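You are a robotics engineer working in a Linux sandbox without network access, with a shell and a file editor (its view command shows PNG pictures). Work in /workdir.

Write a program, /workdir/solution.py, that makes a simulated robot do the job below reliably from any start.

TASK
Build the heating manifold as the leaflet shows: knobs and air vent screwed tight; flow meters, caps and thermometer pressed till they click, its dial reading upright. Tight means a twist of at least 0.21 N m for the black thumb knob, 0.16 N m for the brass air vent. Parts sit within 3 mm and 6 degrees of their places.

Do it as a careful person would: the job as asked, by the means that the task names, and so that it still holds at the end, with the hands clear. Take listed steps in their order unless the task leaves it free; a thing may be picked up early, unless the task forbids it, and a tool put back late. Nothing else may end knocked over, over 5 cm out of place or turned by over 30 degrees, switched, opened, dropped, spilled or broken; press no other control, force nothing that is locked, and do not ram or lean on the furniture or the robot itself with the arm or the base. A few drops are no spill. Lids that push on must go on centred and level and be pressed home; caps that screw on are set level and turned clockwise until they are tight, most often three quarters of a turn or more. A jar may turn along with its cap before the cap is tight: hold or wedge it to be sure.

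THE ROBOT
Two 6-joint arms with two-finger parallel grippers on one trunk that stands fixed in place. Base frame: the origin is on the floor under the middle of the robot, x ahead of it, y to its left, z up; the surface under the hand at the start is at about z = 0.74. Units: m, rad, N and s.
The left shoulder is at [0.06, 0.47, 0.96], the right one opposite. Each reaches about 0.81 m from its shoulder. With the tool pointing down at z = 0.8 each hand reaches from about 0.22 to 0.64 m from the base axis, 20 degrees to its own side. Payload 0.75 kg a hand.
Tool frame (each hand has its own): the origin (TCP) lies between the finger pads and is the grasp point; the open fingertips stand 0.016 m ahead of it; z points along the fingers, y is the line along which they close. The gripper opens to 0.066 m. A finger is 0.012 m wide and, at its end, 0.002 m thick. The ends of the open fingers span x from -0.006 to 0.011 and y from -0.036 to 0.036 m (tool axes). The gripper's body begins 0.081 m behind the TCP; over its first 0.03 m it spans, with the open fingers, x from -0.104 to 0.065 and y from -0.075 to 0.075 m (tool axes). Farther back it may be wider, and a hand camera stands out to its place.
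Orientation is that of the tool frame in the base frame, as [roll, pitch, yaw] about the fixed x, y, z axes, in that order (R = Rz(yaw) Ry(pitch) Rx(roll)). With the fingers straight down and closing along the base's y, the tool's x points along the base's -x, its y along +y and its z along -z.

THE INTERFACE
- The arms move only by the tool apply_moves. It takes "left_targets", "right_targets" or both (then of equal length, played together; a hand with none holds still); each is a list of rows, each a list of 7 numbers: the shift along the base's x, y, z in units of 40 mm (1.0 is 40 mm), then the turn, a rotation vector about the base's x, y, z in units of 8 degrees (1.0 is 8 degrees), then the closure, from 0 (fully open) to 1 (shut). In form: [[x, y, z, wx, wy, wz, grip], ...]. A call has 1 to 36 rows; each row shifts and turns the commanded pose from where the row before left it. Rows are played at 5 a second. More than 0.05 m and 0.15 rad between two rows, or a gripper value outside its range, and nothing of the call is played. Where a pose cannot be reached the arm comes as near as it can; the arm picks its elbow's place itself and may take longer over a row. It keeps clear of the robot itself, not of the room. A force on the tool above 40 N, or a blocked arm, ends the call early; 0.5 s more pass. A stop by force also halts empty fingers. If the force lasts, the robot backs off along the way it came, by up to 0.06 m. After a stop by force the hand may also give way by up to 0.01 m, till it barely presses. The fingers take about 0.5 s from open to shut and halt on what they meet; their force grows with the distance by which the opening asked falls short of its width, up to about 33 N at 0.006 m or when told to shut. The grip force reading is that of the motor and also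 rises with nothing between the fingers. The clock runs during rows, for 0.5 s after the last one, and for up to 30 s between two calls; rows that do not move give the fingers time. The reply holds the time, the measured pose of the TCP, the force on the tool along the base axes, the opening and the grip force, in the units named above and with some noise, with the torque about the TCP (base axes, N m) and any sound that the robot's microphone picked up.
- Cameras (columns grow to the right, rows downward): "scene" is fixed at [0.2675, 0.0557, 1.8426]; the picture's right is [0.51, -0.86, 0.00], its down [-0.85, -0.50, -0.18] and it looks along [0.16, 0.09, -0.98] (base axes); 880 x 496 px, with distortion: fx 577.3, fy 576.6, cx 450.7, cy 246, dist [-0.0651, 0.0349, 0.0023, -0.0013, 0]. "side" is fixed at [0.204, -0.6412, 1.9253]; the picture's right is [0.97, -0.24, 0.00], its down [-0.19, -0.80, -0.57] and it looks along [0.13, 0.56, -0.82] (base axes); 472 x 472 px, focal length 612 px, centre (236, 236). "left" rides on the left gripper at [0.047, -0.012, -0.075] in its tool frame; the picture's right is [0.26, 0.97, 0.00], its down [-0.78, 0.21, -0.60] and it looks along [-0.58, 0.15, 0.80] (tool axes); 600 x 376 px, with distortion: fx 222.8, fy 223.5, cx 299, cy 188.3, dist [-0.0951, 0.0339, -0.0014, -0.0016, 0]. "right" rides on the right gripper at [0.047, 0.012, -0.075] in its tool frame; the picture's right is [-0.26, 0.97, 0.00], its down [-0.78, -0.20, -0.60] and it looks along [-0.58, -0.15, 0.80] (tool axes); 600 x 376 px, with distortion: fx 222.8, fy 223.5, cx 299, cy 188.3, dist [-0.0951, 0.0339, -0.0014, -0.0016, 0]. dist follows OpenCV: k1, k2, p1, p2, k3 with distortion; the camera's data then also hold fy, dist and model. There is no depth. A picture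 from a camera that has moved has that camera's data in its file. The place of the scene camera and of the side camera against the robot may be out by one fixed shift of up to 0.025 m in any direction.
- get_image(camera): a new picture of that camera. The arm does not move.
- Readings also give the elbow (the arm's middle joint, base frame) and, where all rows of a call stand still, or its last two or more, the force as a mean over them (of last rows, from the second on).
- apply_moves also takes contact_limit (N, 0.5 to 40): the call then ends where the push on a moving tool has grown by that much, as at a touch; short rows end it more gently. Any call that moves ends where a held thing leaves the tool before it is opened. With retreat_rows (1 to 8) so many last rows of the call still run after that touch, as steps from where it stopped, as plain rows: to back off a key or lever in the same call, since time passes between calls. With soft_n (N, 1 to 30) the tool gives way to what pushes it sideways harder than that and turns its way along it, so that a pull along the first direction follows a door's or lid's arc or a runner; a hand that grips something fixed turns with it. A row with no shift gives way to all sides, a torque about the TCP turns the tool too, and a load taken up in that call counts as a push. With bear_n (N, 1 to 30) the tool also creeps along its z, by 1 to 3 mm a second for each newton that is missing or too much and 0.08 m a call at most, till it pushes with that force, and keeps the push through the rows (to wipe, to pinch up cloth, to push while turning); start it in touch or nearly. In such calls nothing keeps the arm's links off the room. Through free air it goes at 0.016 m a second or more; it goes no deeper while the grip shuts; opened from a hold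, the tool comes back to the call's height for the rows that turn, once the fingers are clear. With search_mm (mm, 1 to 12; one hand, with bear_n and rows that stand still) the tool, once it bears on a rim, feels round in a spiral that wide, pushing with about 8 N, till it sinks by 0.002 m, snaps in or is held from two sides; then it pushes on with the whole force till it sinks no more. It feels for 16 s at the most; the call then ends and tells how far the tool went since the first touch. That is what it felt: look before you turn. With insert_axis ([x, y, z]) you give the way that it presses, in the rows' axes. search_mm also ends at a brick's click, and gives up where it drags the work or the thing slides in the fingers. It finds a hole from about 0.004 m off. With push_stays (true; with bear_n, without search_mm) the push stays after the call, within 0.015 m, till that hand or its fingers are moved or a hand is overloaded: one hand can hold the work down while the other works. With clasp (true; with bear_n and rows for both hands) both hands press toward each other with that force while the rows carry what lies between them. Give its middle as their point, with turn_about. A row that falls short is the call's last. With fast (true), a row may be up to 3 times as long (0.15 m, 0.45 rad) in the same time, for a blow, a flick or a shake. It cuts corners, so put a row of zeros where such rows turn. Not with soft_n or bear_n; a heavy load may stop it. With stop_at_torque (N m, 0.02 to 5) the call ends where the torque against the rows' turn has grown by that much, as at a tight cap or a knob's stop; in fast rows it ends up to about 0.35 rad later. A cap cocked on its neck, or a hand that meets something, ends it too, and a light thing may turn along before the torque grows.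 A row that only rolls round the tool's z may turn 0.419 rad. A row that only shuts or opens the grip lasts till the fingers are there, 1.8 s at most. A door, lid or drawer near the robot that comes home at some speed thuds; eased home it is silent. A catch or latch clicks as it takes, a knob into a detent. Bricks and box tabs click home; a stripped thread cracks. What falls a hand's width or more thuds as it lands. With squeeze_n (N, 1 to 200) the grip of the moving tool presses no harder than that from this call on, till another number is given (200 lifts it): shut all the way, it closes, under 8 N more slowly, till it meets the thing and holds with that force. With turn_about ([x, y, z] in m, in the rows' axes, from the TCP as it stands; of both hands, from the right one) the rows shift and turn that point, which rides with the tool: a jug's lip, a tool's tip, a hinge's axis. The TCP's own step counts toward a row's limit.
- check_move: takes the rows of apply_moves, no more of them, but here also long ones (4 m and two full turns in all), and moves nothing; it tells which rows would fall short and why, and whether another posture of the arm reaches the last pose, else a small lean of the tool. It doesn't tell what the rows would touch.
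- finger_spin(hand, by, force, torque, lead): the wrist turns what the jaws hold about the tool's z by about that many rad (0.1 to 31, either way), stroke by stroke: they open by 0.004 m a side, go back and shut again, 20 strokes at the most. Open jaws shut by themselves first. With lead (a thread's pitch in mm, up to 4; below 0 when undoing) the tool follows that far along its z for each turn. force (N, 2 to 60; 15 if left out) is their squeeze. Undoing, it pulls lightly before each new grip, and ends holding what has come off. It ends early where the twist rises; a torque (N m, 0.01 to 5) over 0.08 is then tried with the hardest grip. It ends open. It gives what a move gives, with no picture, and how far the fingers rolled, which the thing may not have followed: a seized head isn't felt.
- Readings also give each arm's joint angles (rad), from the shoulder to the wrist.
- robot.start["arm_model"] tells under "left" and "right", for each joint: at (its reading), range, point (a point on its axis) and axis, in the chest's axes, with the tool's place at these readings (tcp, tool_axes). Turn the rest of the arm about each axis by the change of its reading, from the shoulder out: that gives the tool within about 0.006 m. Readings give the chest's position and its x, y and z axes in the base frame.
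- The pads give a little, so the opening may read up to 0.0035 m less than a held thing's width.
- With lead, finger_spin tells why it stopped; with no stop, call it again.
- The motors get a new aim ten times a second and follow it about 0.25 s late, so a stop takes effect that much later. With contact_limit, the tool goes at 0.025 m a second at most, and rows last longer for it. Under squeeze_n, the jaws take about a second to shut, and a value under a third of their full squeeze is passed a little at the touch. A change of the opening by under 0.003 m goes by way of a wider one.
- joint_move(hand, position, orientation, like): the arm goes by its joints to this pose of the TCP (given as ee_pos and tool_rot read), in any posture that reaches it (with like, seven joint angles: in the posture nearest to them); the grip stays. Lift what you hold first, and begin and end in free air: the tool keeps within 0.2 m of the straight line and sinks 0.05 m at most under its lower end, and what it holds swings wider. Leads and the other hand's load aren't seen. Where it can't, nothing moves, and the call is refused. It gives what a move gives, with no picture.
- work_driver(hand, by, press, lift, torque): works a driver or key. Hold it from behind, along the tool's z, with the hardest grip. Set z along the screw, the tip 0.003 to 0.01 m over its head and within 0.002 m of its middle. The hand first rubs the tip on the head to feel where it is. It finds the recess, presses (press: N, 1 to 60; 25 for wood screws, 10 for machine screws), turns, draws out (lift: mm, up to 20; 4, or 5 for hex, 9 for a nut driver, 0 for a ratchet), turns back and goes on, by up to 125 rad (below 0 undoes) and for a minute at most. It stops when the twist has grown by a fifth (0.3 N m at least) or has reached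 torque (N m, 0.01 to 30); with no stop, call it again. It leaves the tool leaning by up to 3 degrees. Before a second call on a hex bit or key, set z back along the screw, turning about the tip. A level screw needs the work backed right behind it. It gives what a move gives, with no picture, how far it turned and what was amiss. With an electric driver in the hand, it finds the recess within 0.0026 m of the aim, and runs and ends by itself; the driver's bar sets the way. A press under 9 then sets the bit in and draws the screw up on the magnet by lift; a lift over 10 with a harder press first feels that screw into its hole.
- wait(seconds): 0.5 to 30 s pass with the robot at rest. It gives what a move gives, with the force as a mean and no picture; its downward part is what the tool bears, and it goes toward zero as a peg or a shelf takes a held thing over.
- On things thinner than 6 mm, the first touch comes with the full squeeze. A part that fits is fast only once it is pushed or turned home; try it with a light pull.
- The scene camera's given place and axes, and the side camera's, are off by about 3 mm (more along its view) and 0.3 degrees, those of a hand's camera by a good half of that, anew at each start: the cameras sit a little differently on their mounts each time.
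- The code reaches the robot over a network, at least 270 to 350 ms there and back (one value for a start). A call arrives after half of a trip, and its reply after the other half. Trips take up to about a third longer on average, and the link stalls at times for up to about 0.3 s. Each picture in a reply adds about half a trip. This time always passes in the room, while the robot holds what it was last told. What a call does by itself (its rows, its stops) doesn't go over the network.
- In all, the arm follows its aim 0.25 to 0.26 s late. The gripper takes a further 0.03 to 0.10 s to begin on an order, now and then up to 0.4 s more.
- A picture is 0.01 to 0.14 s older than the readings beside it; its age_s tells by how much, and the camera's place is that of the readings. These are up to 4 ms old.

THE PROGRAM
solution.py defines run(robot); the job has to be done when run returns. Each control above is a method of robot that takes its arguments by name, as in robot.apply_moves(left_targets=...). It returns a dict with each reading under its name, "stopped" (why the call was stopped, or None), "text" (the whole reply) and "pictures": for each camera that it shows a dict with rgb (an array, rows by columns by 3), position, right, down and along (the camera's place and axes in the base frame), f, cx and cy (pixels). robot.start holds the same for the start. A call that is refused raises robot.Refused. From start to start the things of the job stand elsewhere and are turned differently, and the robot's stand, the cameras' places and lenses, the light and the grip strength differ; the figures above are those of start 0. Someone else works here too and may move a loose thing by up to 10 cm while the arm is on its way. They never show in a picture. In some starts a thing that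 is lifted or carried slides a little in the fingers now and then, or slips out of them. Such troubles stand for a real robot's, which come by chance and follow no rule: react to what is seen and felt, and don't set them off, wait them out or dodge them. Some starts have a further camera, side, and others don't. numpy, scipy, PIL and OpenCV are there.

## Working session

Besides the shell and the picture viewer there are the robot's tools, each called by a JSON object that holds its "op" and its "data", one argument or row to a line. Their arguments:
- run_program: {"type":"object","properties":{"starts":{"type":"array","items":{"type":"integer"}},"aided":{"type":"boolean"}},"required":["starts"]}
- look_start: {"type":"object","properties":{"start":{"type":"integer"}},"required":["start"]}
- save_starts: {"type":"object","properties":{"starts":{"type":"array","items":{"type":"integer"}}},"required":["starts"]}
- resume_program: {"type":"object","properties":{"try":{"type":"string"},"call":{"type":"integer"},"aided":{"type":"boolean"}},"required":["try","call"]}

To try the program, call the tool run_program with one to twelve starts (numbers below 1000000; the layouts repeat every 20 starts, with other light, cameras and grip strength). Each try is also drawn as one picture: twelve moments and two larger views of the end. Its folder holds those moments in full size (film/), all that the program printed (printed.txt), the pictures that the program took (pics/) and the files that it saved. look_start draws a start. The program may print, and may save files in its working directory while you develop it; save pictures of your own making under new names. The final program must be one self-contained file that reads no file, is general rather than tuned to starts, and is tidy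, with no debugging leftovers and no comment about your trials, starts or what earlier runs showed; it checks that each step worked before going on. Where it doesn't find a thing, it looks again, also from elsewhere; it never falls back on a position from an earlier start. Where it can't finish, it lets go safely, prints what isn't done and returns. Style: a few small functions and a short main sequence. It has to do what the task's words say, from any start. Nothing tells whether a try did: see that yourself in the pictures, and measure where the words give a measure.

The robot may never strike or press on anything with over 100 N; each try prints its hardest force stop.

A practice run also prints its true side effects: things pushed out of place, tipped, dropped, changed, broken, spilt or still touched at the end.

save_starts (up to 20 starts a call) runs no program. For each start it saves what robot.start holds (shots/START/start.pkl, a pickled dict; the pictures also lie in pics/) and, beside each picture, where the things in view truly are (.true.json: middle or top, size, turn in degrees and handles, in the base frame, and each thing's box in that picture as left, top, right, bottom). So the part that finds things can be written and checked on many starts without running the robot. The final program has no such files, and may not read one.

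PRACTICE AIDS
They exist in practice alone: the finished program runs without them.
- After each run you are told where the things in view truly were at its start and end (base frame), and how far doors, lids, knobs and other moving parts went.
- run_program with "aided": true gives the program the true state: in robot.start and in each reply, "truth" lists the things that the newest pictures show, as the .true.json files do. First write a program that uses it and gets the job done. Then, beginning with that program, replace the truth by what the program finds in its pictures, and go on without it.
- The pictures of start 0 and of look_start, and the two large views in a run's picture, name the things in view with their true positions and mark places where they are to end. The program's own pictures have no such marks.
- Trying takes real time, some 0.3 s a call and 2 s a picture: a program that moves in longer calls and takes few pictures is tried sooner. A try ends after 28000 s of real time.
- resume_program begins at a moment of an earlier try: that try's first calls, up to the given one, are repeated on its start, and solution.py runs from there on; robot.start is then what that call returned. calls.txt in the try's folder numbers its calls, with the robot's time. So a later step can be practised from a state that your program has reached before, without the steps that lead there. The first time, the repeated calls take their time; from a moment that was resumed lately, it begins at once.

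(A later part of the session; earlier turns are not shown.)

```bash
cd /workdir && ls && wc -l src/*.py
```

```text
ba.py
core.py
dev.py
dev2.py
devwrap.py
exp.py
exp_011.py
exp_012.py
exp_016.py
exp_018.py
exp_019.py
exp_020.py
explib.py
explib2.py
fiterr.py
fr.py
gauge.py
he.py
jl.py
jq.py
kin.py
lg.py
ll
lz.py
mk.sh
mont.py
pics
plot.py
pm.py
replay.py
rs.py
runs
shots
solution.py
spy.py
src
start0
sub.py
sv.py
t_dbg.py
t_find.py
t_plan.py
t_re.py
t_show.py
tp.sh
tr.py
tt.py
v
zst.py
  195 src/a_geometry.py
   79 src/b_models.py
  197 src/c_vision.py
  253 src/d_arm.py
  204 src/e_world.py
  300 src/f_plan.py
  352 src/g_skills.py
   89 src/h_main.py
 1669 total
```

```bash
cd /workdir && cat src/f_plan.py
```

```text
# ---------------------------------------------------------------- planning

# The leaflet's steps: the part, what it goes on and where (mm), how far above that place it first
# meets its mate, and how far above it comes to rest before it is pressed or screwed home.
Step = collections.namedtuple("Step", "kind base seat mouth rest")
STEPS = [Step("supply bar", "plate", (SLOT, 0, SADDLE_TOP), 12, -2), Step("return bar", "plate", (-SLOT, 0, SADDLE_TOP), 12, -2),
         *(Step("bridge", "plate", (0, y, 47), 22, -1) for y in (SADDLE, -SADDLE)),
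         *(Step("knob", "plate", (0, y, 62), 14, 4) for y in (SADDLE, -SADDLE)),
         Step("vent", "supply bar", (0, PORTS[4], 32), 12, 3),
         *(Step("flow meter", "supply bar", (0, y, 31), 13, 1) for y in PORTS[3::-1]),
         *(Step("insert", "return bar", (0, y, 31), 13, 3) for y in PORTS[3::-1]),
         *(Step("cap", "return bar", (0, y, 30.5), 30, 1) for y in PORTS[3::-1]),
         Step("thermometer", "return bar", (0, PORTS[4], 31), 13, 1)]
TORQUES = {"knob": 0.28, "vent": 0.22}
CLICKING = ("flow meter", "cap", "thermometer")

# The ways to hold each part: where the pads go (mm), the opening there, the fingers' tilts, how far they
# stay back, their headings and their sideways leans. A makeshift hold only serves to shift or turn a part.
Hold = collections.namedtuple("Hold", "point width tilts back headings leans makeshift", defaults=(0, (0,), (0,), False))
ANY, UPRIGHT = range(0, 360, 10), (-10, 0, 10, 18, 25, 31, 36, 41, 45, 49)
STEEP, ACROSS = (-56, -50, -44, 44, 50, 56, 62), (-115, -90, -65, 65, 90, 115)
FROM_BELOW = (-143, -137, -131, -125, 137, 143, 149, 165, 180)


def makeshift(tilts, *stations):
    """Holds on a part that has fallen over, each at a height along its axis and with an opening."""
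    return [Hold((0, 0, height), width, tilts, back, makeshift=True) for height, width, back in stations]


HOLDS = {
    **dict.fromkeys(BARS, [Hold((0, 0, 42), 21, UPRIGHT[:9], headings=range(0, 360, 30))]),
    "bridge": [Hold((0, 0, 13.5), 20, UPRIGHT), Hold((0, 0, 19.5), 20, UPRIGHT[:8:2], makeshift=True),
               *(Hold((x, 0, 13.5), 20, UPRIGHT[1:8:2], makeshift=True) for x in (-38, -22, 22, 38)),
               Hold((0, 0, 15), 20, (0, 18), leans=(-20, -10, 10, 20), makeshift=True), *makeshift(FROM_BELOW, (7.5, 20, 4)),
               Hold((0, 0, 11), 8, (-41, -36, -31, 0, 36, 41, 45, 49), 4, leans=(90,), makeshift=True)],
    "knob": [Hold((0, 0, 16), 29, UPRIGHT), Hold((0, 0, 12), 29, STEEP, 4.5), Hold((0, 0, 20), 29, UPRIGHT, makeshift=True),
             *makeshift(ACROSS, (12, 29, 3)), *makeshift(FROM_BELOW, (9, 29, 4))],
    "vent": [Hold((0, 0, 48), 29, UPRIGHT), Hold((0, 0, 44), 29, STEEP, 4.5), *makeshift(FROM_BELOW, (32, 29, 4.5)),
             *makeshift(ACROSS, (33, 29, 3), (33, 28, 11), (14, 18, 3))],
    "flow meter": [Hold((0, 0, 29), 19, UPRIGHT), Hold((0, 0, 46), 15, UPRIGHT), Hold((0, 0, 46), 15, STEEP, 4.5),
                   *makeshift(ACROSS, (22, 19, 4), (42, 15, 5))],
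    "insert": [Hold((0, 0, 25), 18, UPRIGHT), Hold((0, 0, 18), 18, STEEP, 4.5), *makeshift(ACROSS, (17, 18, 4.5)),
               *makeshift(FROM_BELOW, (14, 18, 4))],
    "cap": [Hold((0, 0, 28), 28, UPRIGHT), Hold((0, 0, 33), 28, UPRIGHT[7:]), Hold((0, 0, 25), 28, STEEP, 4.5),
            *makeshift(ACROSS, (18, 28, 3)), *makeshift(FROM_BELOW, (16, 28, 4.5))],
    "thermometer": [Hold((0, 0, 29), 35, UPRIGHT + STEEP[:3], headings=range(0, 360, 15)),
                    Hold((0, 0, 27), 35, STEEP, 4, range(0, 360, 15), makeshift=True),
                    Hold((0, 0, 24.5), 35, FROM_BELOW, 4, range(0, 360, 15), makeshift=True)],
}
PAD, GAP = np.array([3.5, 0, 8]) * MM, 10
JOINT_LIMITS = np.array([(-1.5, -1.6, 0.42, -2.4, 0.18, -2.98), (1.7, 1.2, 2.9, 2.4, 2.12, 2.98)])
MARGINS, CROWDING = (0, 1, 2, 5), np.array([np.inf, 4, 1.2, 0.3, 0])

Move = collections.namedtuple("Move", "cost thing router arm grip width direct")


def grasp(point, heading, tilt, back=0, lean=0):
    """The tool's pose with the pads at a point (mm), or so far back from it, tilted towards the heading."""
    tool = np.eye(4)
    tool[:3, :3] = about(2, heading * DEG) @ about(0, lean * DEG) @ about(1, np.pi - tilt * DEG)
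    tool[:3, 3] = np.array(point) * MM - tool[:3, :3] @ (PAD + (0, 0, back * MM))
    return tool


def turns(angles):
    return np.array([pose(turn=(0, 0, angle * DEG)) for angle in angles])


def symmetries(kind):
    return turns((0, 180) if kind == "bridge" else ANY if kind in ROUND and kind != "thermometer" else (0,))


@functools.lru_cache(None)
def grips(kind):
    """Tool poses in the part's frame, a row for each way and a column for each symmetry; each row's opening and makeshift."""
    rows = [(symmetries(kind) @ grasp(hold.point, heading, tilt, hold.back, lean), hold.width, hold.makeshift)
            for hold in HOLDS[kind] for heading, tilt, lean in itertools.product(hold.headings, hold.tilts, hold.leans)]
    return tuple(np.array(column) for column in zip(*rows))


@functools.lru_cache(None)
def hand_points(width, opening):
    """Points on the hand as it shuts from the opening to the width; its body is taken a little large."""
    def sheet(half_width, *profile):
        line = np.vstack([np.linspace(a, b, int(np.hypot(*np.subtract(a, b)) / 12) + 2) for a, b in zip(profile, profile[1:])])
        return [(x, y, z) for x, z in line for y in np.linspace(-half_width, half_width, half_width // 7 + 2)]

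    body = (sheet(31, (69, -113), (69, -64), (30, -64)) + sheet(79, (36, -125), (36, -77), (-36, -77), (-36, -125))
            + sheet(36, (-36, -77), (-110, -77), (-110, -164)) + sheet(40, (44, -125), (44, -235)))
    fingers = Model(finger_model(opening, True).solids, 9)
    tips = finger_model(width).corners
    return np.float32(np.vstack([np.array(body) * MM, fingers.points, np.unique(fingers.corners, axis=0), tips[tips[:, 2] > -5 * MM]]))


class Ground:
    """How high things stand over each cell, widened by each of the margins."""

    def __init__(self, heights):
        self.heights = heights
        discs = [cv2.getStructuringElement(cv2.MORPH_ELLIPSE, (2 * cells + 1,) * 2) for cells in MARGINS]
        self.widened = np.dstack([cv2.dilate(heights, disc) for disc in discs]) + np.float32(BENCH)

    def crowding(self, poses, points):
        """For each pose, the cost of how near the points that ride with it come to things; a light touch costs more."""
        points = apply_each(np.float32(poses), np.float32(points))
        column, row = np.moveaxis(np.clip(on_grid(points) + 0.5, 0, np.array(GRID.shape[1::-1]) - 1).astype(int), -1, 0)
        clearance = (points[..., 2:] - self.widened[row, column]).min(1)
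        return np.minimum(CROWDING[(clearance > 2 * MM).sum(1)], 3 + CROWDING[(clearance > -1.5 * MM).sum(1)])


def strain(arm, tools):
    """How awkward each pose is for the arm: infinite where it cannot take it."""
    joints = arm.joints_for(tools)
    _, _, elbow, twist, pitch, roll = np.moveaxis(joints, -1, 0)
    room = np.minimum(joints - JOINT_LIMITS[0], JOINT_LIMITS[1] - joints).min(-1)
    cost = np.interp(elbow, (0.42, 0.6, 0.8, 1.1), (3, 2.5, 1.3, 0)) + np.interp(pitch, (0.2, 0.45), (1.2, 0)) + 0.5 * twist ** 2
    cost += np.interp(room, (0, 0.12), (2.5, 0)) + 0.06 * roll ** 2 + 3 * (1 + tools[..., 2, 2]) + 20 * tools[..., 2, 1] ** 2
    return np.where((room > 0) & (tools[..., 2, 2] < -0.42) & (np.abs(tools[..., 2, 1]) < 0.37), cost, np.inf)


def burden(arm, tools):
    """How hard it is to carry a bar over each pose: that takes a bent elbow and all the shoulder has."""
    joints = arm.joints_for(pose((0, 0, 0.1)) @ tools)
    load = np.abs(arm.loads(joints, BAR_WEIGHT)[..., 1]) - SHOULDER_STRENGTH
    return np.interp(joints[..., 2], (0.55, 0.75, 0.95), (20, 4, 0)) + np.interp(load, (1, 2, 3.3), (0, 2, 15))


def effort(arm, tools, width, ground, gap=GAP):
    """The cost of bringing the hand straight down to each pose and shutting it there; more where that went wrong before."""
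    above = tools.copy()
    above[:, 2, 3] += 0.05
    cost = (strain(arm, tools) + strain(arm, above)) / 2
    for mishap in arm.mishaps:
        alike = (tools[:, :3, :3] * mishap[:3, :3]).sum((1, 2)) - 3
        cost += 2.5 * np.exp(3 * alike - np.sum(np.square((tools[:, :2, 3] - mishap[:2, 3]) / 0.025), axis=1))
    possible = np.isfinite(cost)
    cost[possible] += ground.crowding(tools[possible], hand_points(width, width + gap))
    return cost


class Router:
    """Finds how to move a part to its goal: at once, or by way of a free spot on the bench."""

    def __init__(self, bench, thing, goal, ignoring=()):
        self.bench, self.thing, self.goal = bench, thing, goal
        self.ground = bench.ground([thing, *ignoring], Thing(thing.kind, goal))

    def effort(self, arm, tools, width):
        return effort(arm, tools, width, self.ground) + (burden(arm, tools) if self.thing.kind in BARS else 0)

    def efforts(self, place):
        """The cost of each grip at this place: by arm, way and symmetry."""
        tools, widths, makeshifts = grips(self.thing.kind)
        costs = np.full((len(self.bench.arms),) + tools.shape[:2], np.inf)
        tools = place @ tools
        for (index, arm), width in itertools.product(enumerate(self.bench.arms), set(widths)):
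            some = (widths == width)[:, None] & (tools[..., 2, 2] < -0.42) & (np.abs(tools[..., 2, 1]) < 0.37)
            costs[index, some] = self.effort(arm, tools[some], width)
        costs[:, makeshifts] += np.inf if place is self.goal else 1
        return costs

    def lifts(self, place):
        """Like efforts, but a bar also costs where it is too heavy for the shoulder, most of all if that would have to rise."""
        costs = self.efforts(place)
        for index, arm in enumerate(self.bench.arms if self.thing.kind in BARS else ()):
            here, there = (arm.joints_for(end @ grips(self.thing.kind)[0]) for end in (place, self.goal))
            excess = np.abs(arm.loads(here, BAR_WEIGHT)[..., 1]) - SHOULDER_STRENGTH
            costs[index] += np.interp(excess, (-1.2, -0.2, 0.5, 3), (0, 1.5, 15, 40)) * np.where(there[..., 1] > here[..., 1], 0.3, 1)
        return costs

    def hindrance(self, direct):
        """The cost of the best grip where the part rests and, if it is to go there, of the best one at its goal."""
        return self.efforts(self.thing.place).min() + (self.efforts(self.goal).min() if direct else 0)

    def attitudes(self):
        """How the part may be put down: upright or, if it has fallen over, halfway there."""
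        kind, model = self.thing.kind, self.thing.model
        poses = [resting(model, 0, yaw * DEG) for yaw in range(0, 360, 30 if len(symmetries(kind)) < 3 else 360)]
        halfway = [resting(model, 100 if kind in ROUND else 87, yaw * DEG) for yaw in range(0, 360, 30)]
        return poses + halfway * (not self.thing.upright and kind not in BARS)

    def spots(self):
        """Poses on roomy parts of the bench, each with the cost of that spot."""
        home = apply(self.bench.plate.place, (-0.16, 0, 0))
        room = cv2.distanceTransform(np.uint8((self.ground.heights == 0) & ~self.bench.foreign), cv2.DIST_L2, 5) * CELL
        centres = level(0)[::2, ::2].reshape(-1, 3)
        centres = centres[centres[:, 0] > home[0] - 0.06]
        for attitude in self.attitudes():
            feet = centres[:, None] + apply(attitude, self.thing.model.points[::5])
            column, row = np.moveaxis(np.clip(on_grid(feet), 0, np.array(room.shape[::-1]) - 1).astype(int), -1, 0)
            clearance = room[row, column].min(1)
            costs = 2 + 60 * np.maximum((0.02 if self.thing.kind in BARS else 0.045) - clearance, 0)
            costs += np.where(clearance > 8 * MM, 3 * np.linalg.norm(centres - home, axis=1), np.inf)
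            for visit in [self.thing.place, *self.bench.visits]:
                alike = np.trace(visit[:3, :3].T @ attitude[:3, :3]) > 2.8 or self.thing.kind in ROUND and self.thing.upright
                costs += 3 * alike * (np.linalg.norm(centres - apply(visit, self.thing.model.middle), axis=1) < 0.05)
            for _ in range(8):
                centre = centres[costs.argmin()]
                if np.isfinite(costs.min()):
                    yield pose(centre) @ attitude, costs.min()
                costs[np.linalg.norm(centres - centre, axis=1) < 0.07] = np.inf

    def best(self, arrival, direct, enough=6.5):
        """The cheapest destination, given a function that tells the costs of the ways to arrive at one."""
        costs, place = arrival(self.goal) if direct else np.array([np.inf]), self.goal
        if costs.min() > enough:
            last = self.efforts(self.goal).min(2)
            routes = [(arrival(spot) + cost, spot) for spot, cost in self.spots()]
            for first, spot in sorted(routes, key=lambda route: route[0].min()):
                if first.min() < costs.min():
                    whole = first + min((self.lifts(spot).min(2) + last).min(), 16)
                    costs, place = (whole, spot) if whole.min() < costs.min() else (costs, place)
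        return costs.min(), np.unravel_index(costs.argmin(), costs.shape), place

    def move(self, direct=True):
        """The next move of the part from where it rests."""
        first = self.lifts(self.thing.place)
        if np.isinf(first.min()):
            return Move(np.inf, self.thing, self, None, None, None, direct)
        cost, way, place = self.best(lambda place: first.min(2) + self.efforts(place).min(2), direct)
        tools, widths, _ = grips(self.thing.kind)
        arm, row = way if np.isfinite(cost) else (0, 0)
        return Move(cost, self.thing, self, self.bench.arms[arm], tools[row, first[arm, row].argmin()], widths[row],
                    place is self.goal)

    def drop_off(self, arm, direct):
        """Where to take the part as it sits in the hand, and how turned."""
        choices, grip = symmetries(self.thing.kind), inverse(arm.held)
        cost, way, place = self.best(lambda place: self.effort(arm, place @ choices @ grip, arm.move.width), direct, 12)
        if np.isinf(cost):
            raise Trouble(f"nowhere to put the {self.thing.kind}")
        return place, choices[way]


def shut_in(bench, index):
    """The loose parts that no hand could take any more once this step is done."""
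    step, later = STEPS[index], [step.kind for step in STEPS[index + 1:]]
    for thing in bench.loose:
        if thing.kind in later and np.linalg.norm(thing.middle - bench.goal(step)[:3, 3]) < 0.25:
            router = Router(bench, thing, bench.goal(step), bench.loose)
            now = router.efforts(thing.place).min()
            router.ground = Ground(np.maximum(router.ground.heights, Thing(step.kind, router.goal).heights))
            if router.efforts(thing.place).min() > max(now + 1, 4.5):
                yield thing


def next_move(bench, index):
    """What to move next for this step: its own part, or one that is in the way or would be shut in."""
    step = STEPS[index]
    goal = raised(bench.goal(step), max(step.rest, 0) * MM)

    def aside(thing):
        its_step = next(later for later in STEPS[index:] if later.kind == thing.kind)
        return Router(bench, thing, bench.goal(its_step)).move(direct=False)

    def hindering(move):
        own = move is moves[0]
        hindrance, ends = move.router.hindrance(own), [move.thing.middle] + [goal[:3, 3]] * own
        near = sorted((thing for thing in bench.loose if thing is not move.thing and hindrance > 5),
                      key=lambda thing: np.linalg.norm(thing.middle - ends, axis=1).min())[:5]

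        def helps(things):
            return Router(bench, move.thing, goal, things).hindrance(own) < hindrance - 2.5
        return [thing for thing in near if helps([thing])] or (near[:2] if np.isinf(hindrance) and helps(near) else [])

    endangered = list(shut_in(bench, index))
    own = [thing for thing in bench.loose if thing.kind == step.kind]
    if not own:
        raise Trouble(f"no {step.kind} in sight")
    moves = [min((Router(bench, thing, goal).move() for thing in [thing for thing in own if thing in endangered] or own),
                 key=lambda move: move.cost)]
    ways = [Thing(step.kind, raised(place, height * MM)) for place in (moves[0].thing.place, goal) for height in range(0, 60, 12)]
    obstacles = [thing for thing in bench.loose if thing in endangered or any(thing.clashes(way) for way in ways)]
    for _ in range(3):
        obstacles = [thing for thing in obstacles + hindering(moves[-1]) if all(thing is not move.thing for move in moves)]
        if not obstacles:
            break
        moves, obstacles = moves + [min(map(aside, obstacles), key=lambda move: move.cost)], []
    moves = [move for move in moves if np.isfinite(move.cost)]
    if not moves:
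        raise Trouble(f"no way to take the {step.kind}")
    return moves[-1]


def best_stroke(bench, thing):
    """The arm, the fingers' tilt and heading, and the angle that turn this screw the farthest at one stroke."""
    (point, width, tilts, *_), options = HOLDS[thing.kind][0], []
    ground, headings = bench.ground([thing]), np.arange(-200, 201, 10)
    for arm, tilt in itertools.product(bench.arms, tilts[1:]):
        tools = np.array([grasp(thing.place[:3, 3] / MM + point, heading, tilt) for heading in headings])
        costs = effort(arm, tools, width, ground, 14)
        for first, last in itertools.combinations(range(len(headings)), 2):
            if 3 <= last - first <= 18:
                options.append((costs[first:last + 1].max() + 30 / (last - first), arm, tilt, headings[last], 10 * (last - first)))
    cost, *stroke = min(options, key=lambda option: option[0])
    if np.isinf(cost):
        raise Trouble(f"no room to turn the {thing.kind}")
    return stroke
```

```bash
cd /workdir && cat src/g_skills.py src/h_main.py
```

```text
# ---------------------------------------------------------------- the bench and the way over it

# Where each hand looks from to see the whole bench: x, y (mm), heading, tilt. The first two show the plate.
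TOURS = {
    "right": [(380, -50, 50, 15), (440, -90, 85, 15), (570, -150, 0, 20), (450, -350, 90, 20), (410, -250, 120, -10),
              (250, -250, 90, -10), (210, -100, 0, -10)],
    "left": [(380, 220, -40, 15), (470, 230, -90, 20), (530, 100, -30, 20), (530, 350, 30, -10), (490, 400, 60, -10),
             (530, 400, 30, 5), (290, 350, -30, -10), (250, 350, 0, 5), (210, 250, 0, 5)],
}
TOUR_HEIGHT, PLATFORM_EDGE, PLATFORM_HEIGHT = 910, 0.18, 0.094
OPEN_AIR = Ground(np.full(GRID.shape[:2], 0.125, np.float32))


def within_reach(arm, tool):
    while arm.joints_for(tool)[2] < 0.5:
        tool = nudged(tool, np.r_[0.005 * unit(arm.shoulder - apply(tool, (0, 0, -WRIST_TO_TOOL))), 0, 0, 0])
    return tool


def travel(arm, goal, ground, load=()):
    """Rises, swings over at the lowest height that clears everything, and comes down on the goal."""
    start, routes = arm.tool, []
    points = np.vstack([hand_points(20, round(arm.opening)), hand_points(20, round(arm.gap)), *load])
    for rise in np.arange(0.025, 0.2, 0.02):
        up, over = (within_reach(arm, raised(tool, max(goal[2, 3] + rise - tool[2, 3], 0))) for tool in (start, goal))
        middle = swing(arm.joints_for(up), arm.joints_for(over))
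        sagged = pose((0, 0, -0.02)) @ arm.tool_at(middle)
        routes.append((min(ground.crowding(sagged, points).max(), 9), up, middle, over))
    _, up, middle, over = min(routes[::-1 if routes[-1][0] == 9 else 1], key=lambda route: route[0])
    arm.follow(np.r_[arm.joints_for(straight(start, up)), middle[:1], middle, middle[-1:], arm.joints_for(straight(over, goal))])
    if np.linalg.norm(arm.tool[:3, 3] - goal[:3, 3]) > 0.06:
        raise Trouble(f"the {arm.name} hand fell short")


def park(arm):
    """Takes the arm out of the other's way and out of the scene camera's sight."""
    goal = grasp((10, -arm.side * 230, 1000), arm.side * 101, 0)
    if np.linalg.norm(arm.tool[:3, 3] - goal[:3, 3]) > 0.08:
        travel(arm, goal, OPEN_AIR)


class Bench:
    """What stands where, in the frame of the scene camera."""

    def __init__(self, robot):
        self.robot, self.arms = robot, [Arm(robot, name) for name in TOURS]
        self.plate, self.fixed, self.loose, self.camera_lift = None, [], [], 0.0
        self.visits, self.glimpses = [], []

    def thing(self, kind):
        return next((thing for thing in self.fixed if thing.kind == kind), None)

    def goal(self, step):
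        base = self.thing(step.base)
        place = base.place if base else self.goal(next(other for other in STEPS if other.kind == step.base))
        return place @ pose(np.array(step.seat) * MM)

    def count_in(self, thing, step, offset=(0,) * 6):
        """Takes the part as mounted."""
        thing.place, thing.base = nudged(self.goal(step), offset), self.thing(step.base)
        self.loose.remove(thing)
        self.fixed.append(thing)

    def ground(self, without=(), covered_by=None):
        """The heights of all things but these; what a part will cover once it is in place does not count."""
        heights = np.max([self.scenery] + [thing.heights for thing in self.fixed + self.loose if thing not in without], axis=0)
        if covered_by:
            heights = np.where(covered_by.heights > 0, np.minimum(heights, covered_by.place[2, 3] - BENCH), heights)
        return Ground(np.float32(heights))

    def assembly(self, base):
        """One model of the base and all that is mounted on it."""
        parts = [thing for thing in self.fixed if thing is base or thing.base is base]
        return Model([(colour, *(apply(inverse(base.place) @ thing.place, ring * MM) / MM for ring in rings))
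                      for thing in parts for colour, *rings in thing.model.solids], 3)

    def in_view(self, view, base=None, *but):
        """The view, aware of the mounted things that may hide something."""
        view.occluders += [(thing.model, thing.place) for thing in self.fixed
                           if thing.base and thing.base is not base and thing not in (base, *but)]
        return view

    def overview(self):
        """A picture from above with both arms out of the way. The first one also places the plate."""
        for arm in self.arms:
            park(arm)
        picture = self.robot.get_image(camera="scene")["pictures"]["scene"]
        if not self.plate:
            view, model = View(picture, camera_of(picture)), MODELS["plate"]
            guesses = itertools.islice(proposals([view], "plate", RESTS["plate"][0], False), 6)
            fit = max((Fit(view, model, guess.place @ turn, spread(5, 12, 0.3, 2)) for guess in guesses for turn in turns((0, 180))),
                      key=lambda fit: fit.score - 0.1 * (fit.place[0, 0] < 0), default=None)
            if not fit or fit.score < 0.35:
                raise Trouble("no base plate in sight")
            self.camera_lift = BENCH - fit.place[2, 3]
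            self.plate = Thing("plate", pose((*fit.place[:2, 3], BENCH), (0, 0, yaw_of(fit.place))))
            self.fixed.append(self.plate)
            self.foreign, self.scenery = surroundings(View(picture, raised(view.camera, self.camera_lift)), self.plate)
        return View(picture, raised(camera_of(picture), self.camera_lift))

    def tour(self, arm):
        """Pictures of the whole bench from one hand; those that show the plate calibrate the arm."""
        shots, model, place = [], self.assembly(self.plate), self.plate.place
        arm.gap = FULL_OPENING
        for x, y, heading, tilt in TOURS[arm.name]:
            travel(arm, grasp((x, y, TOUR_HEIGHT), heading, tilt), OPEN_AIR)
            picture = arm.look().picture
            arm.find_fingers(picture)
            shots.append((picture, arm.joints))
            fit = Fit(self.in_view(arm.view(*shots[-1]), self.plate), model, place, arm.vagueness(arm.joints, place[:3, 3]))
            if fit.score > 0.4 and fit.share > 0.25:
                arm.learn(arm.joints, place, fit)
        park(arm)
        return [arm.view(*shot) for shot in shots]

    def survey(self, index):
        """Finds the parts of this step and of the later ones."""
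        views = [self.overview()] + [view for arm in self.arms for view in self.tour(arm)] + self.glimpses
        platform = GRID[:, 0, 0] < PLATFORM_EDGE + np.mean([arm.errors[12] for arm in self.arms])
        self.scenery[platform], self.foreign[platform] = PLATFORM_HEIGHT, True
        wanted = [step.kind for step in STEPS[index:]] + ["rack"] * (not self.thing("rack"))
        found = find([self.in_view(view) for view in views], wanted, self.fixed, self.foreign, self.loose)
        self.fixed += [thing for thing in found if thing.kind == "rack"]
        self.loose, self.glimpses = [thing for thing in found if thing.kind != "rack"], []


# ---------------------------------------------------------------- looking closely

def sight(bench, arm, thing, place, across):
    """Where the hand's camera sees a loose part that should be near this place."""
    view = bench.in_view(arm.look())
    doubt = Thing(thing.kind, place).doubt(across / 2) + spread(across, across / 2, 0.3, 0.3 * (thing.kind not in ROUND))
    shifts = (0, 0.042, -0.042) if thing.kind in BARS else (0,)
    fits = [Fit(view, thing.model, place @ pose((0, shift, 0)), doubt) for shift in shifts]
    if fits[0].score < max(0.3, *(fit.score - 0.02 for fit in fits)):
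        bench.glimpses.append(view)
        raise Trouble(f"the {thing.kind} is not where it was")
    return fits[0].place


def check_hold(arm):
    """Learns from a picture how the part sits in the hand; returns the view."""
    view, thing, tool = arm.look(), arm.move.thing, arm.tool
    carry = lever(tool[:3, :3] @ (arm.held[:3, 3] - PAD)) @ np.kron(np.eye(2), tool[:3, :3])
    doubt = carry @ np.diag(np.square([2 * MM, 0.7 * MM, 2 * MM, 2 * DEG, 4 * DEG, 2 * DEG])) @ carry.T
    near, far = (Fit(view, thing.model, tool @ arm.held, doubt * scale) for scale in (1, 9))
    fit = far if far.score > near.score + 0.08 else near
    if fit.score < 0.25:
        raise Trouble(f"the {thing.kind} does not sit well in the hand")
    arm.held = inverse(tool) @ fit.place @ (dial_turn(view, fit.place) if thing.kind == "thermometer" and arm.move.direct else np.eye(4))
    view.occluders.append((thing.model, fit.place))
    return view


def site_in(view, bench, arm, step):
    """Where this view shows the place of the step's part, or None if it does not show it well."""
    base = bench.thing(step.base)
    doubt = arm.vagueness(arm.joints, base.place[:3, 3]) + spread(1.2, 1.8, 0.3, 0.2)
    fit = Fit(bench.in_view(view, base), bench.assembly(base), base.place, doubt)
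    miss = difference(fit.place, base.place)
    if fit.score > 0.3 and miss @ np.linalg.solve(doubt, miss) < 25:
        return fit.place @ pose(np.array(step.seat) * MM)


def check_seat(bench, arm, thing, step):
    """Makes sure that the part sits in its place, if need be from farther off, and counts it as mounted."""
    goal, (across, lean, yaw) = bench.goal(step), (0.7, 2, 0) if thing.kind in ROUND else (2, 1, 1.5)
    for _ in range(3):
        view = arm.look()
        view.occluders.append((thing.model, goal))
        seen = site_in(view, bench, arm, step)
        seen = goal if seen is None else seen
        fit = Fit(bench.in_view(arm.view(view.picture, arm.joints)), thing.model, raised(seen, 2 * MM), spread(across, 4, lean, yaw))
        miss = difference(fit.place, seen)
        if fit.score > 0.3 and abs(miss[2]) < 3.5 * MM and np.hypot(*miss[:2]) < 4 * MM and np.linalg.norm(miss[3:]) < 7 * DEG:
            return bench.count_in(thing, step, miss * ON_THE_LEVEL * (thing.kind not in ROUND))
        arm.slide(within_reach(arm, raised(arm.tool, 0.02)), still=2)
    raise Trouble(f"the {thing.kind} does not sit in its place")


# ---------------------------------------------------------------- handling

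GIVE = np.array([4, 4.5, 4, 4, 4, 4]) * 1e-3


def roomy_gap(ground, tool, width):
    """How wide the fingers may open at this pose."""
    wide = min(width + 24, FULL_OPENING)
    return wide if ground.crowding(tool[None], hand_points(width, wide))[0] < 1 else width + GAP


def approach(bench, arm, thing, grip, gap):
    """Brings the open fingers round the part; returns the part's pose as this hand sees it."""
    for other in bench.arms:
        if other is not arm:
            park(other)
    arm.gap = gap
    travel(arm, raised(thing.place @ grip, 0.055), bench.ground())
    place = sight(bench, arm, thing, thing.place, 4)
    for height in (0.038, 0.012):
        arm.creep(raised(place @ grip, height), PAD)
    place = sight(bench, arm, thing, place, 1.5)
    arm.settle(place @ grip, PAD, across=0.9)
    return place


def shut(arm, kind, width):
    arm.set_fingers(0, squeeze_n=12 if kind == "bridge" else 200)
    if abs(arm.opening - width) > 4.5:
        raise Trouble(f"the fingers missed the {kind}")


def pick(bench, move):
    """Lifts the part."""
    arm, thing = move.arm, move.thing
    place = approach(bench, arm, thing, move.grip, roomy_gap(bench.ground([thing]), thing.place @ move.grip, move.width))
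    shut(arm, thing.kind, move.width)
    arm.move, arm.held, arm.payload = move, inverse(arm.tool) @ place, BAR_WEIGHT * (thing.kind in BARS)
    arm.slide(within_reach(arm, raised(arm.tool, 0.05)), 0.012, still=2)
    if not arm.holds:
        raise Trouble(f"the {thing.kind} slipped")
    check_hold(arm)


def let_go(arm, gap):
    """Opens the fingers and draws them up and away."""
    arm.set_fingers(gap, squeeze_n=200)
    arm.move, arm.payload = None, 0.0
    arm.slide(within_reach(arm, raised(arm.tool, 0.045)), 0.012)


def carry(bench, arm, place):
    """Takes the part over the place; a heavy one a little short of it, because the arm mends a miss best outwards."""
    thing, short = arm.move.thing, 1.7 * MM * arm.payload * unit(arm.shoulder - place[:3, 3]) * (1, 1, 0)
    travel(arm, pose(short) @ place @ inverse(arm.held), bench.ground([thing]), [apply(arm.held, thing.model.points[::5])])


def lower(arm, place, height):
    """Lowers the part to so many millimetres above the place; tells how high above it the part then is."""
    arm.creep(raised(place, height * MM) @ inverse(arm.held), arm.held[:3, 3], 0.005, still=2)
    return difference(arm.tool @ arm.held, place)[2] / MM


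def touch_down(arm, place, heights):
    """Lowers the part through these heights above the place till something bears it."""
    for height in heights:
        lag = lower(arm, place, height) - height
        if lag > -0.8 * heights.step:
            arm.slide(raised(arm.tool, lag * MM))
            return


def set_down(bench, arm, place):
    """Puts the part on the bench."""
    thing, width = arm.move.thing, arm.move.width
    carry(bench, arm, raised(place, 0.035))
    with contextlib.suppress(Trouble):
        check_hold(arm)
    arm.settle(raised(place, 0.012) @ inverse(arm.held), arm.held[:3, 3], across=2)
    touch_down(arm, place, range(4, -16, -3))
    thing.place = nudged(place, difference(arm.tool @ arm.held, place) * ON_THE_LEVEL)
    let_go(arm, roomy_gap(bench.ground([thing]), arm.tool, width))
    bench.visits.append(place)
    if thing.upright:
        thing.place = nudged(thing.place, difference(sight(bench, arm, thing, thing.place, 2.5), thing.place) * ON_THE_LEVEL)


def put_down_here(arm):
    """Lowers the part onto whatever lies below it."""
    thing = arm.move.thing
    thing.place = arm.tool @ arm.held
    touch_down(arm, thing.place, range(-6, -200, -6))
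    thing.place = arm.tool @ arm.held


def offer(bench, arm, step, turn):
    """Brings the part just over its mate, by pictures that show both; returns its place as this hand sees it."""
    place = bench.goal(step) @ turn
    for height in (22, 13):
        lower(arm, place, step.mouth + height)
        seen = site_in(check_hold(arm), bench, arm, step)
        place = place if seen is None else seen @ turn
    return place


def press(arm):
    """Presses down harder and harder; tells whether it clicked. Each joint is led by what it gives, so the hand keeps its line."""
    rest, axes, points = arm.chain(arm.joints)
    lead, start, last = -GIVE * np.cross(axes, rest[:3, 3] - points)[:, 2], arm.joints, rest
    with contextlib.suppress(Trouble):
        for force in (8, 14, 20, 26):
            if not arm.clicked:
                aim = arm.chain(start + lead * force)[0]
                arm.play_rows([difference(aim, last) / 3] * 3 + [np.zeros(6)] * 2)
                last = aim
        arm.play_rows([difference(rest, last) / 3] * 3)
    return arm.clicked


def insert(bench, arm, step, turn):
    """Lowers the part onto its mate and presses it home if it clicks; failing that, looks again and tries a little to the side."""
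    arm.clicked = False
    carry(bench, arm, raised(bench.goal(step) @ turn, (step.mouth + 40) * MM))
    for shift in [(0, 0), (0, 0), (0, 2), (0, -2), (2, 0), (-2, 0)]:
        place = nudged(offer(bench, arm, step, turn), np.r_[shift, 0, 0, 0, 0] * MM)
        arm.settle(raised(place, (step.mouth + 7) * MM) @ inverse(arm.held), arm.held[:3, 3], upward=3.5)
        lower(arm, place, step.mouth + 2)
        entered = (lower(arm, place, step.mouth - 7) < step.mouth - 2.5
                   and lower(arm, place, step.rest) < 0.6 * step.mouth + 0.4 * step.rest)
        if (arm.clicked or entered and press(arm)) if step.kind in CLICKING else entered:
            return
        arm.slide(within_reach(arm, raised(arm.tool, 0.05)), 0.012)
    raise Trouble(f"the {step.kind} does not go in")


def swivel(arm, angle, rise=0.0, **options):
    """Turns the hand about the upright through its pads; tells whether the torque stopped it."""
    pads, shares = pose(apply(arm.tool, PAD)), eased(int(abs(angle) / 8) + 1)
    tools = [pads @ pose((0, 0, rise * share), (0, 0, angle * share * DEG)) @ inverse(pads) @ arm.tool for share in shares]
    return arm.follow(arm.joints_for(tools), **options)


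def screw(bench, thing):
    """Turns the part clockwise, stroke by stroke, till two strokes running meet the torque; returns the arm."""
    (point, width, *_), stops = HOLDS[thing.kind][0], 0
    arm, tilt, heading, stroke = best_stroke(bench, thing)
    thing.place, grip = pose(thing.place[:3, 3]), grasp(point, heading, tilt)
    place = approach(bench, arm, thing, grip, width + 14)
    for _ in range(3600 // stroke + 8):
        arm.settle(place @ grip, PAD, across=1.5, upward=3.5, tries=3)
        if abs(arm.miss(place @ grip, PAD)[2]) > 5 * MM:
            continue
        shut(arm, thing.kind, width)
        height = arm.tool[2, 3]
        stopped = swivel(arm, -stroke, -3 * MM, still=2, stop_at_torque=TORQUES[thing.kind])
        turn = (30 - yaw_of(arm.tool @ inverse(grip)) / DEG) % 360 - 30
        stops = stops + 1 if stopped and (not stops or turn < 25) else 0
        if stops == 2:
            swivel(arm, -10, still=2)
            let_go(arm, width + 14)
            return arm
        if arm.tool[2, 3] > height + 3 * MM:
            arm.slide(raised(arm.tool, height - arm.tool[2, 3]), still=2)
        arm.set_fingers(width + 14)
        swivel(arm, turn, (place @ grip)[2, 3] + 3 * MM - arm.tool[2, 3])
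        fit = Fit(bench.in_view(arm.look()), thing.model, place, spread(1.5, 1, 0.3, 0))
        if fit.score < 0.3:
            raise Trouble(f"the {thing.kind} is off its thread")
        place = pose(fit.place[:3, 3])
    raise Trouble(f"the {thing.kind} does not get tight")


# ---------------------------------------------------------------- the job

MOVES_PER_TRY, TRIES_PER_STEP = 8, 8


def mount(bench, arm, step, turn):
    """Puts the held part in its place; a click tells that it is home."""
    thing, width = arm.move.thing, arm.move.width
    insert(bench, arm, step, turn)
    arm.move, thing.place = None, raised(bench.goal(step), max(step.rest, 0) * MM) @ turn
    if thing.kind in CLICKING:
        bench.count_in(thing, step)
    let_go(arm, roomy_gap(bench.ground([thing], thing), arm.tool, width))


def bring(bench, index):
    """Moves parts till the step's own is in its place; returns that part and the arm that brought it."""
    for _ in range(MOVES_PER_TRY):
        move = next_move(bench, index)
        pick(bench, move)
        place, turn = move.router.drop_off(move.arm, move.direct)
        if place is move.router.goal:
            mount(bench, move.arm, STEPS[index], turn)
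            return move.thing, move.arm
        set_down(bench, move.arm, place @ turn)
        if not move.thing.upright:
            bench.survey(index)
    raise Trouble("the parts keep getting in the way")


def do_step(bench, index):
    step = STEPS[index]
    if step.kind in TORQUES:
        begun = [thing for thing in bench.loose if thing.kind == step.kind and thing.upright
                 and np.linalg.norm(difference(thing.place, bench.goal(step))[:3] * (2, 2, 1)) < 9 * MM]
        thing = begun[0] if begun else bring(bench, index)[0]
        arm = screw(bench, thing)
    else:
        thing, arm = bring(bench, index)
    if step.kind not in CLICKING:
        check_seat(bench, arm, thing, step)


def free_hands(bench):
    """Stands on the bench what a hand still holds, and takes both hands clear."""
    for arm in bench.arms:
        for _ in range(2):
            with contextlib.suppress(Trouble, bench.robot.Refused):
                if arm.holds:
                    place, turn = arm.move.router.drop_off(arm, direct=False)
                    set_down(bench, arm, place @ turn)
        with contextlib.suppress(Trouble, bench.robot.Refused):
            if arm.holds:
                put_down_here(arm)
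        for _ in range(2):
            with contextlib.suppress(Trouble, bench.robot.Refused):
                if not arm.gap:
                    let_go(arm, min(arm.opening + GAP, FULL_OPENING))
                park(arm)


def see_through(bench, index):
    """Does a step and tells whether it worked. After trouble it looks over the whole bench again and tries anew."""
    bench.visits = []
    for attempt in range(TRIES_PER_STEP):
        try:
            if attempt or not index:
                bench.survey(index)
            do_step(bench, index)
        except (Trouble, bench.robot.Refused) as trouble:
            print(f"Step {index + 1}, {STEPS[index].kind}: {trouble}")
            for arm in bench.arms:
                arm.mishaps.append(arm.tool)
            free_hands(bench)
        if sum(bool(thing.base) for thing in bench.fixed) > index:
            return True
    return False


def run(robot):
    bench = Bench(robot)
    for index in range(len(STEPS)):
        if not see_through(bench, index):
            print("Not done:", ", ".join(step.kind for step in STEPS[index:]))
            return
    free_hands(bench)
    print("The manifold is built.")
```

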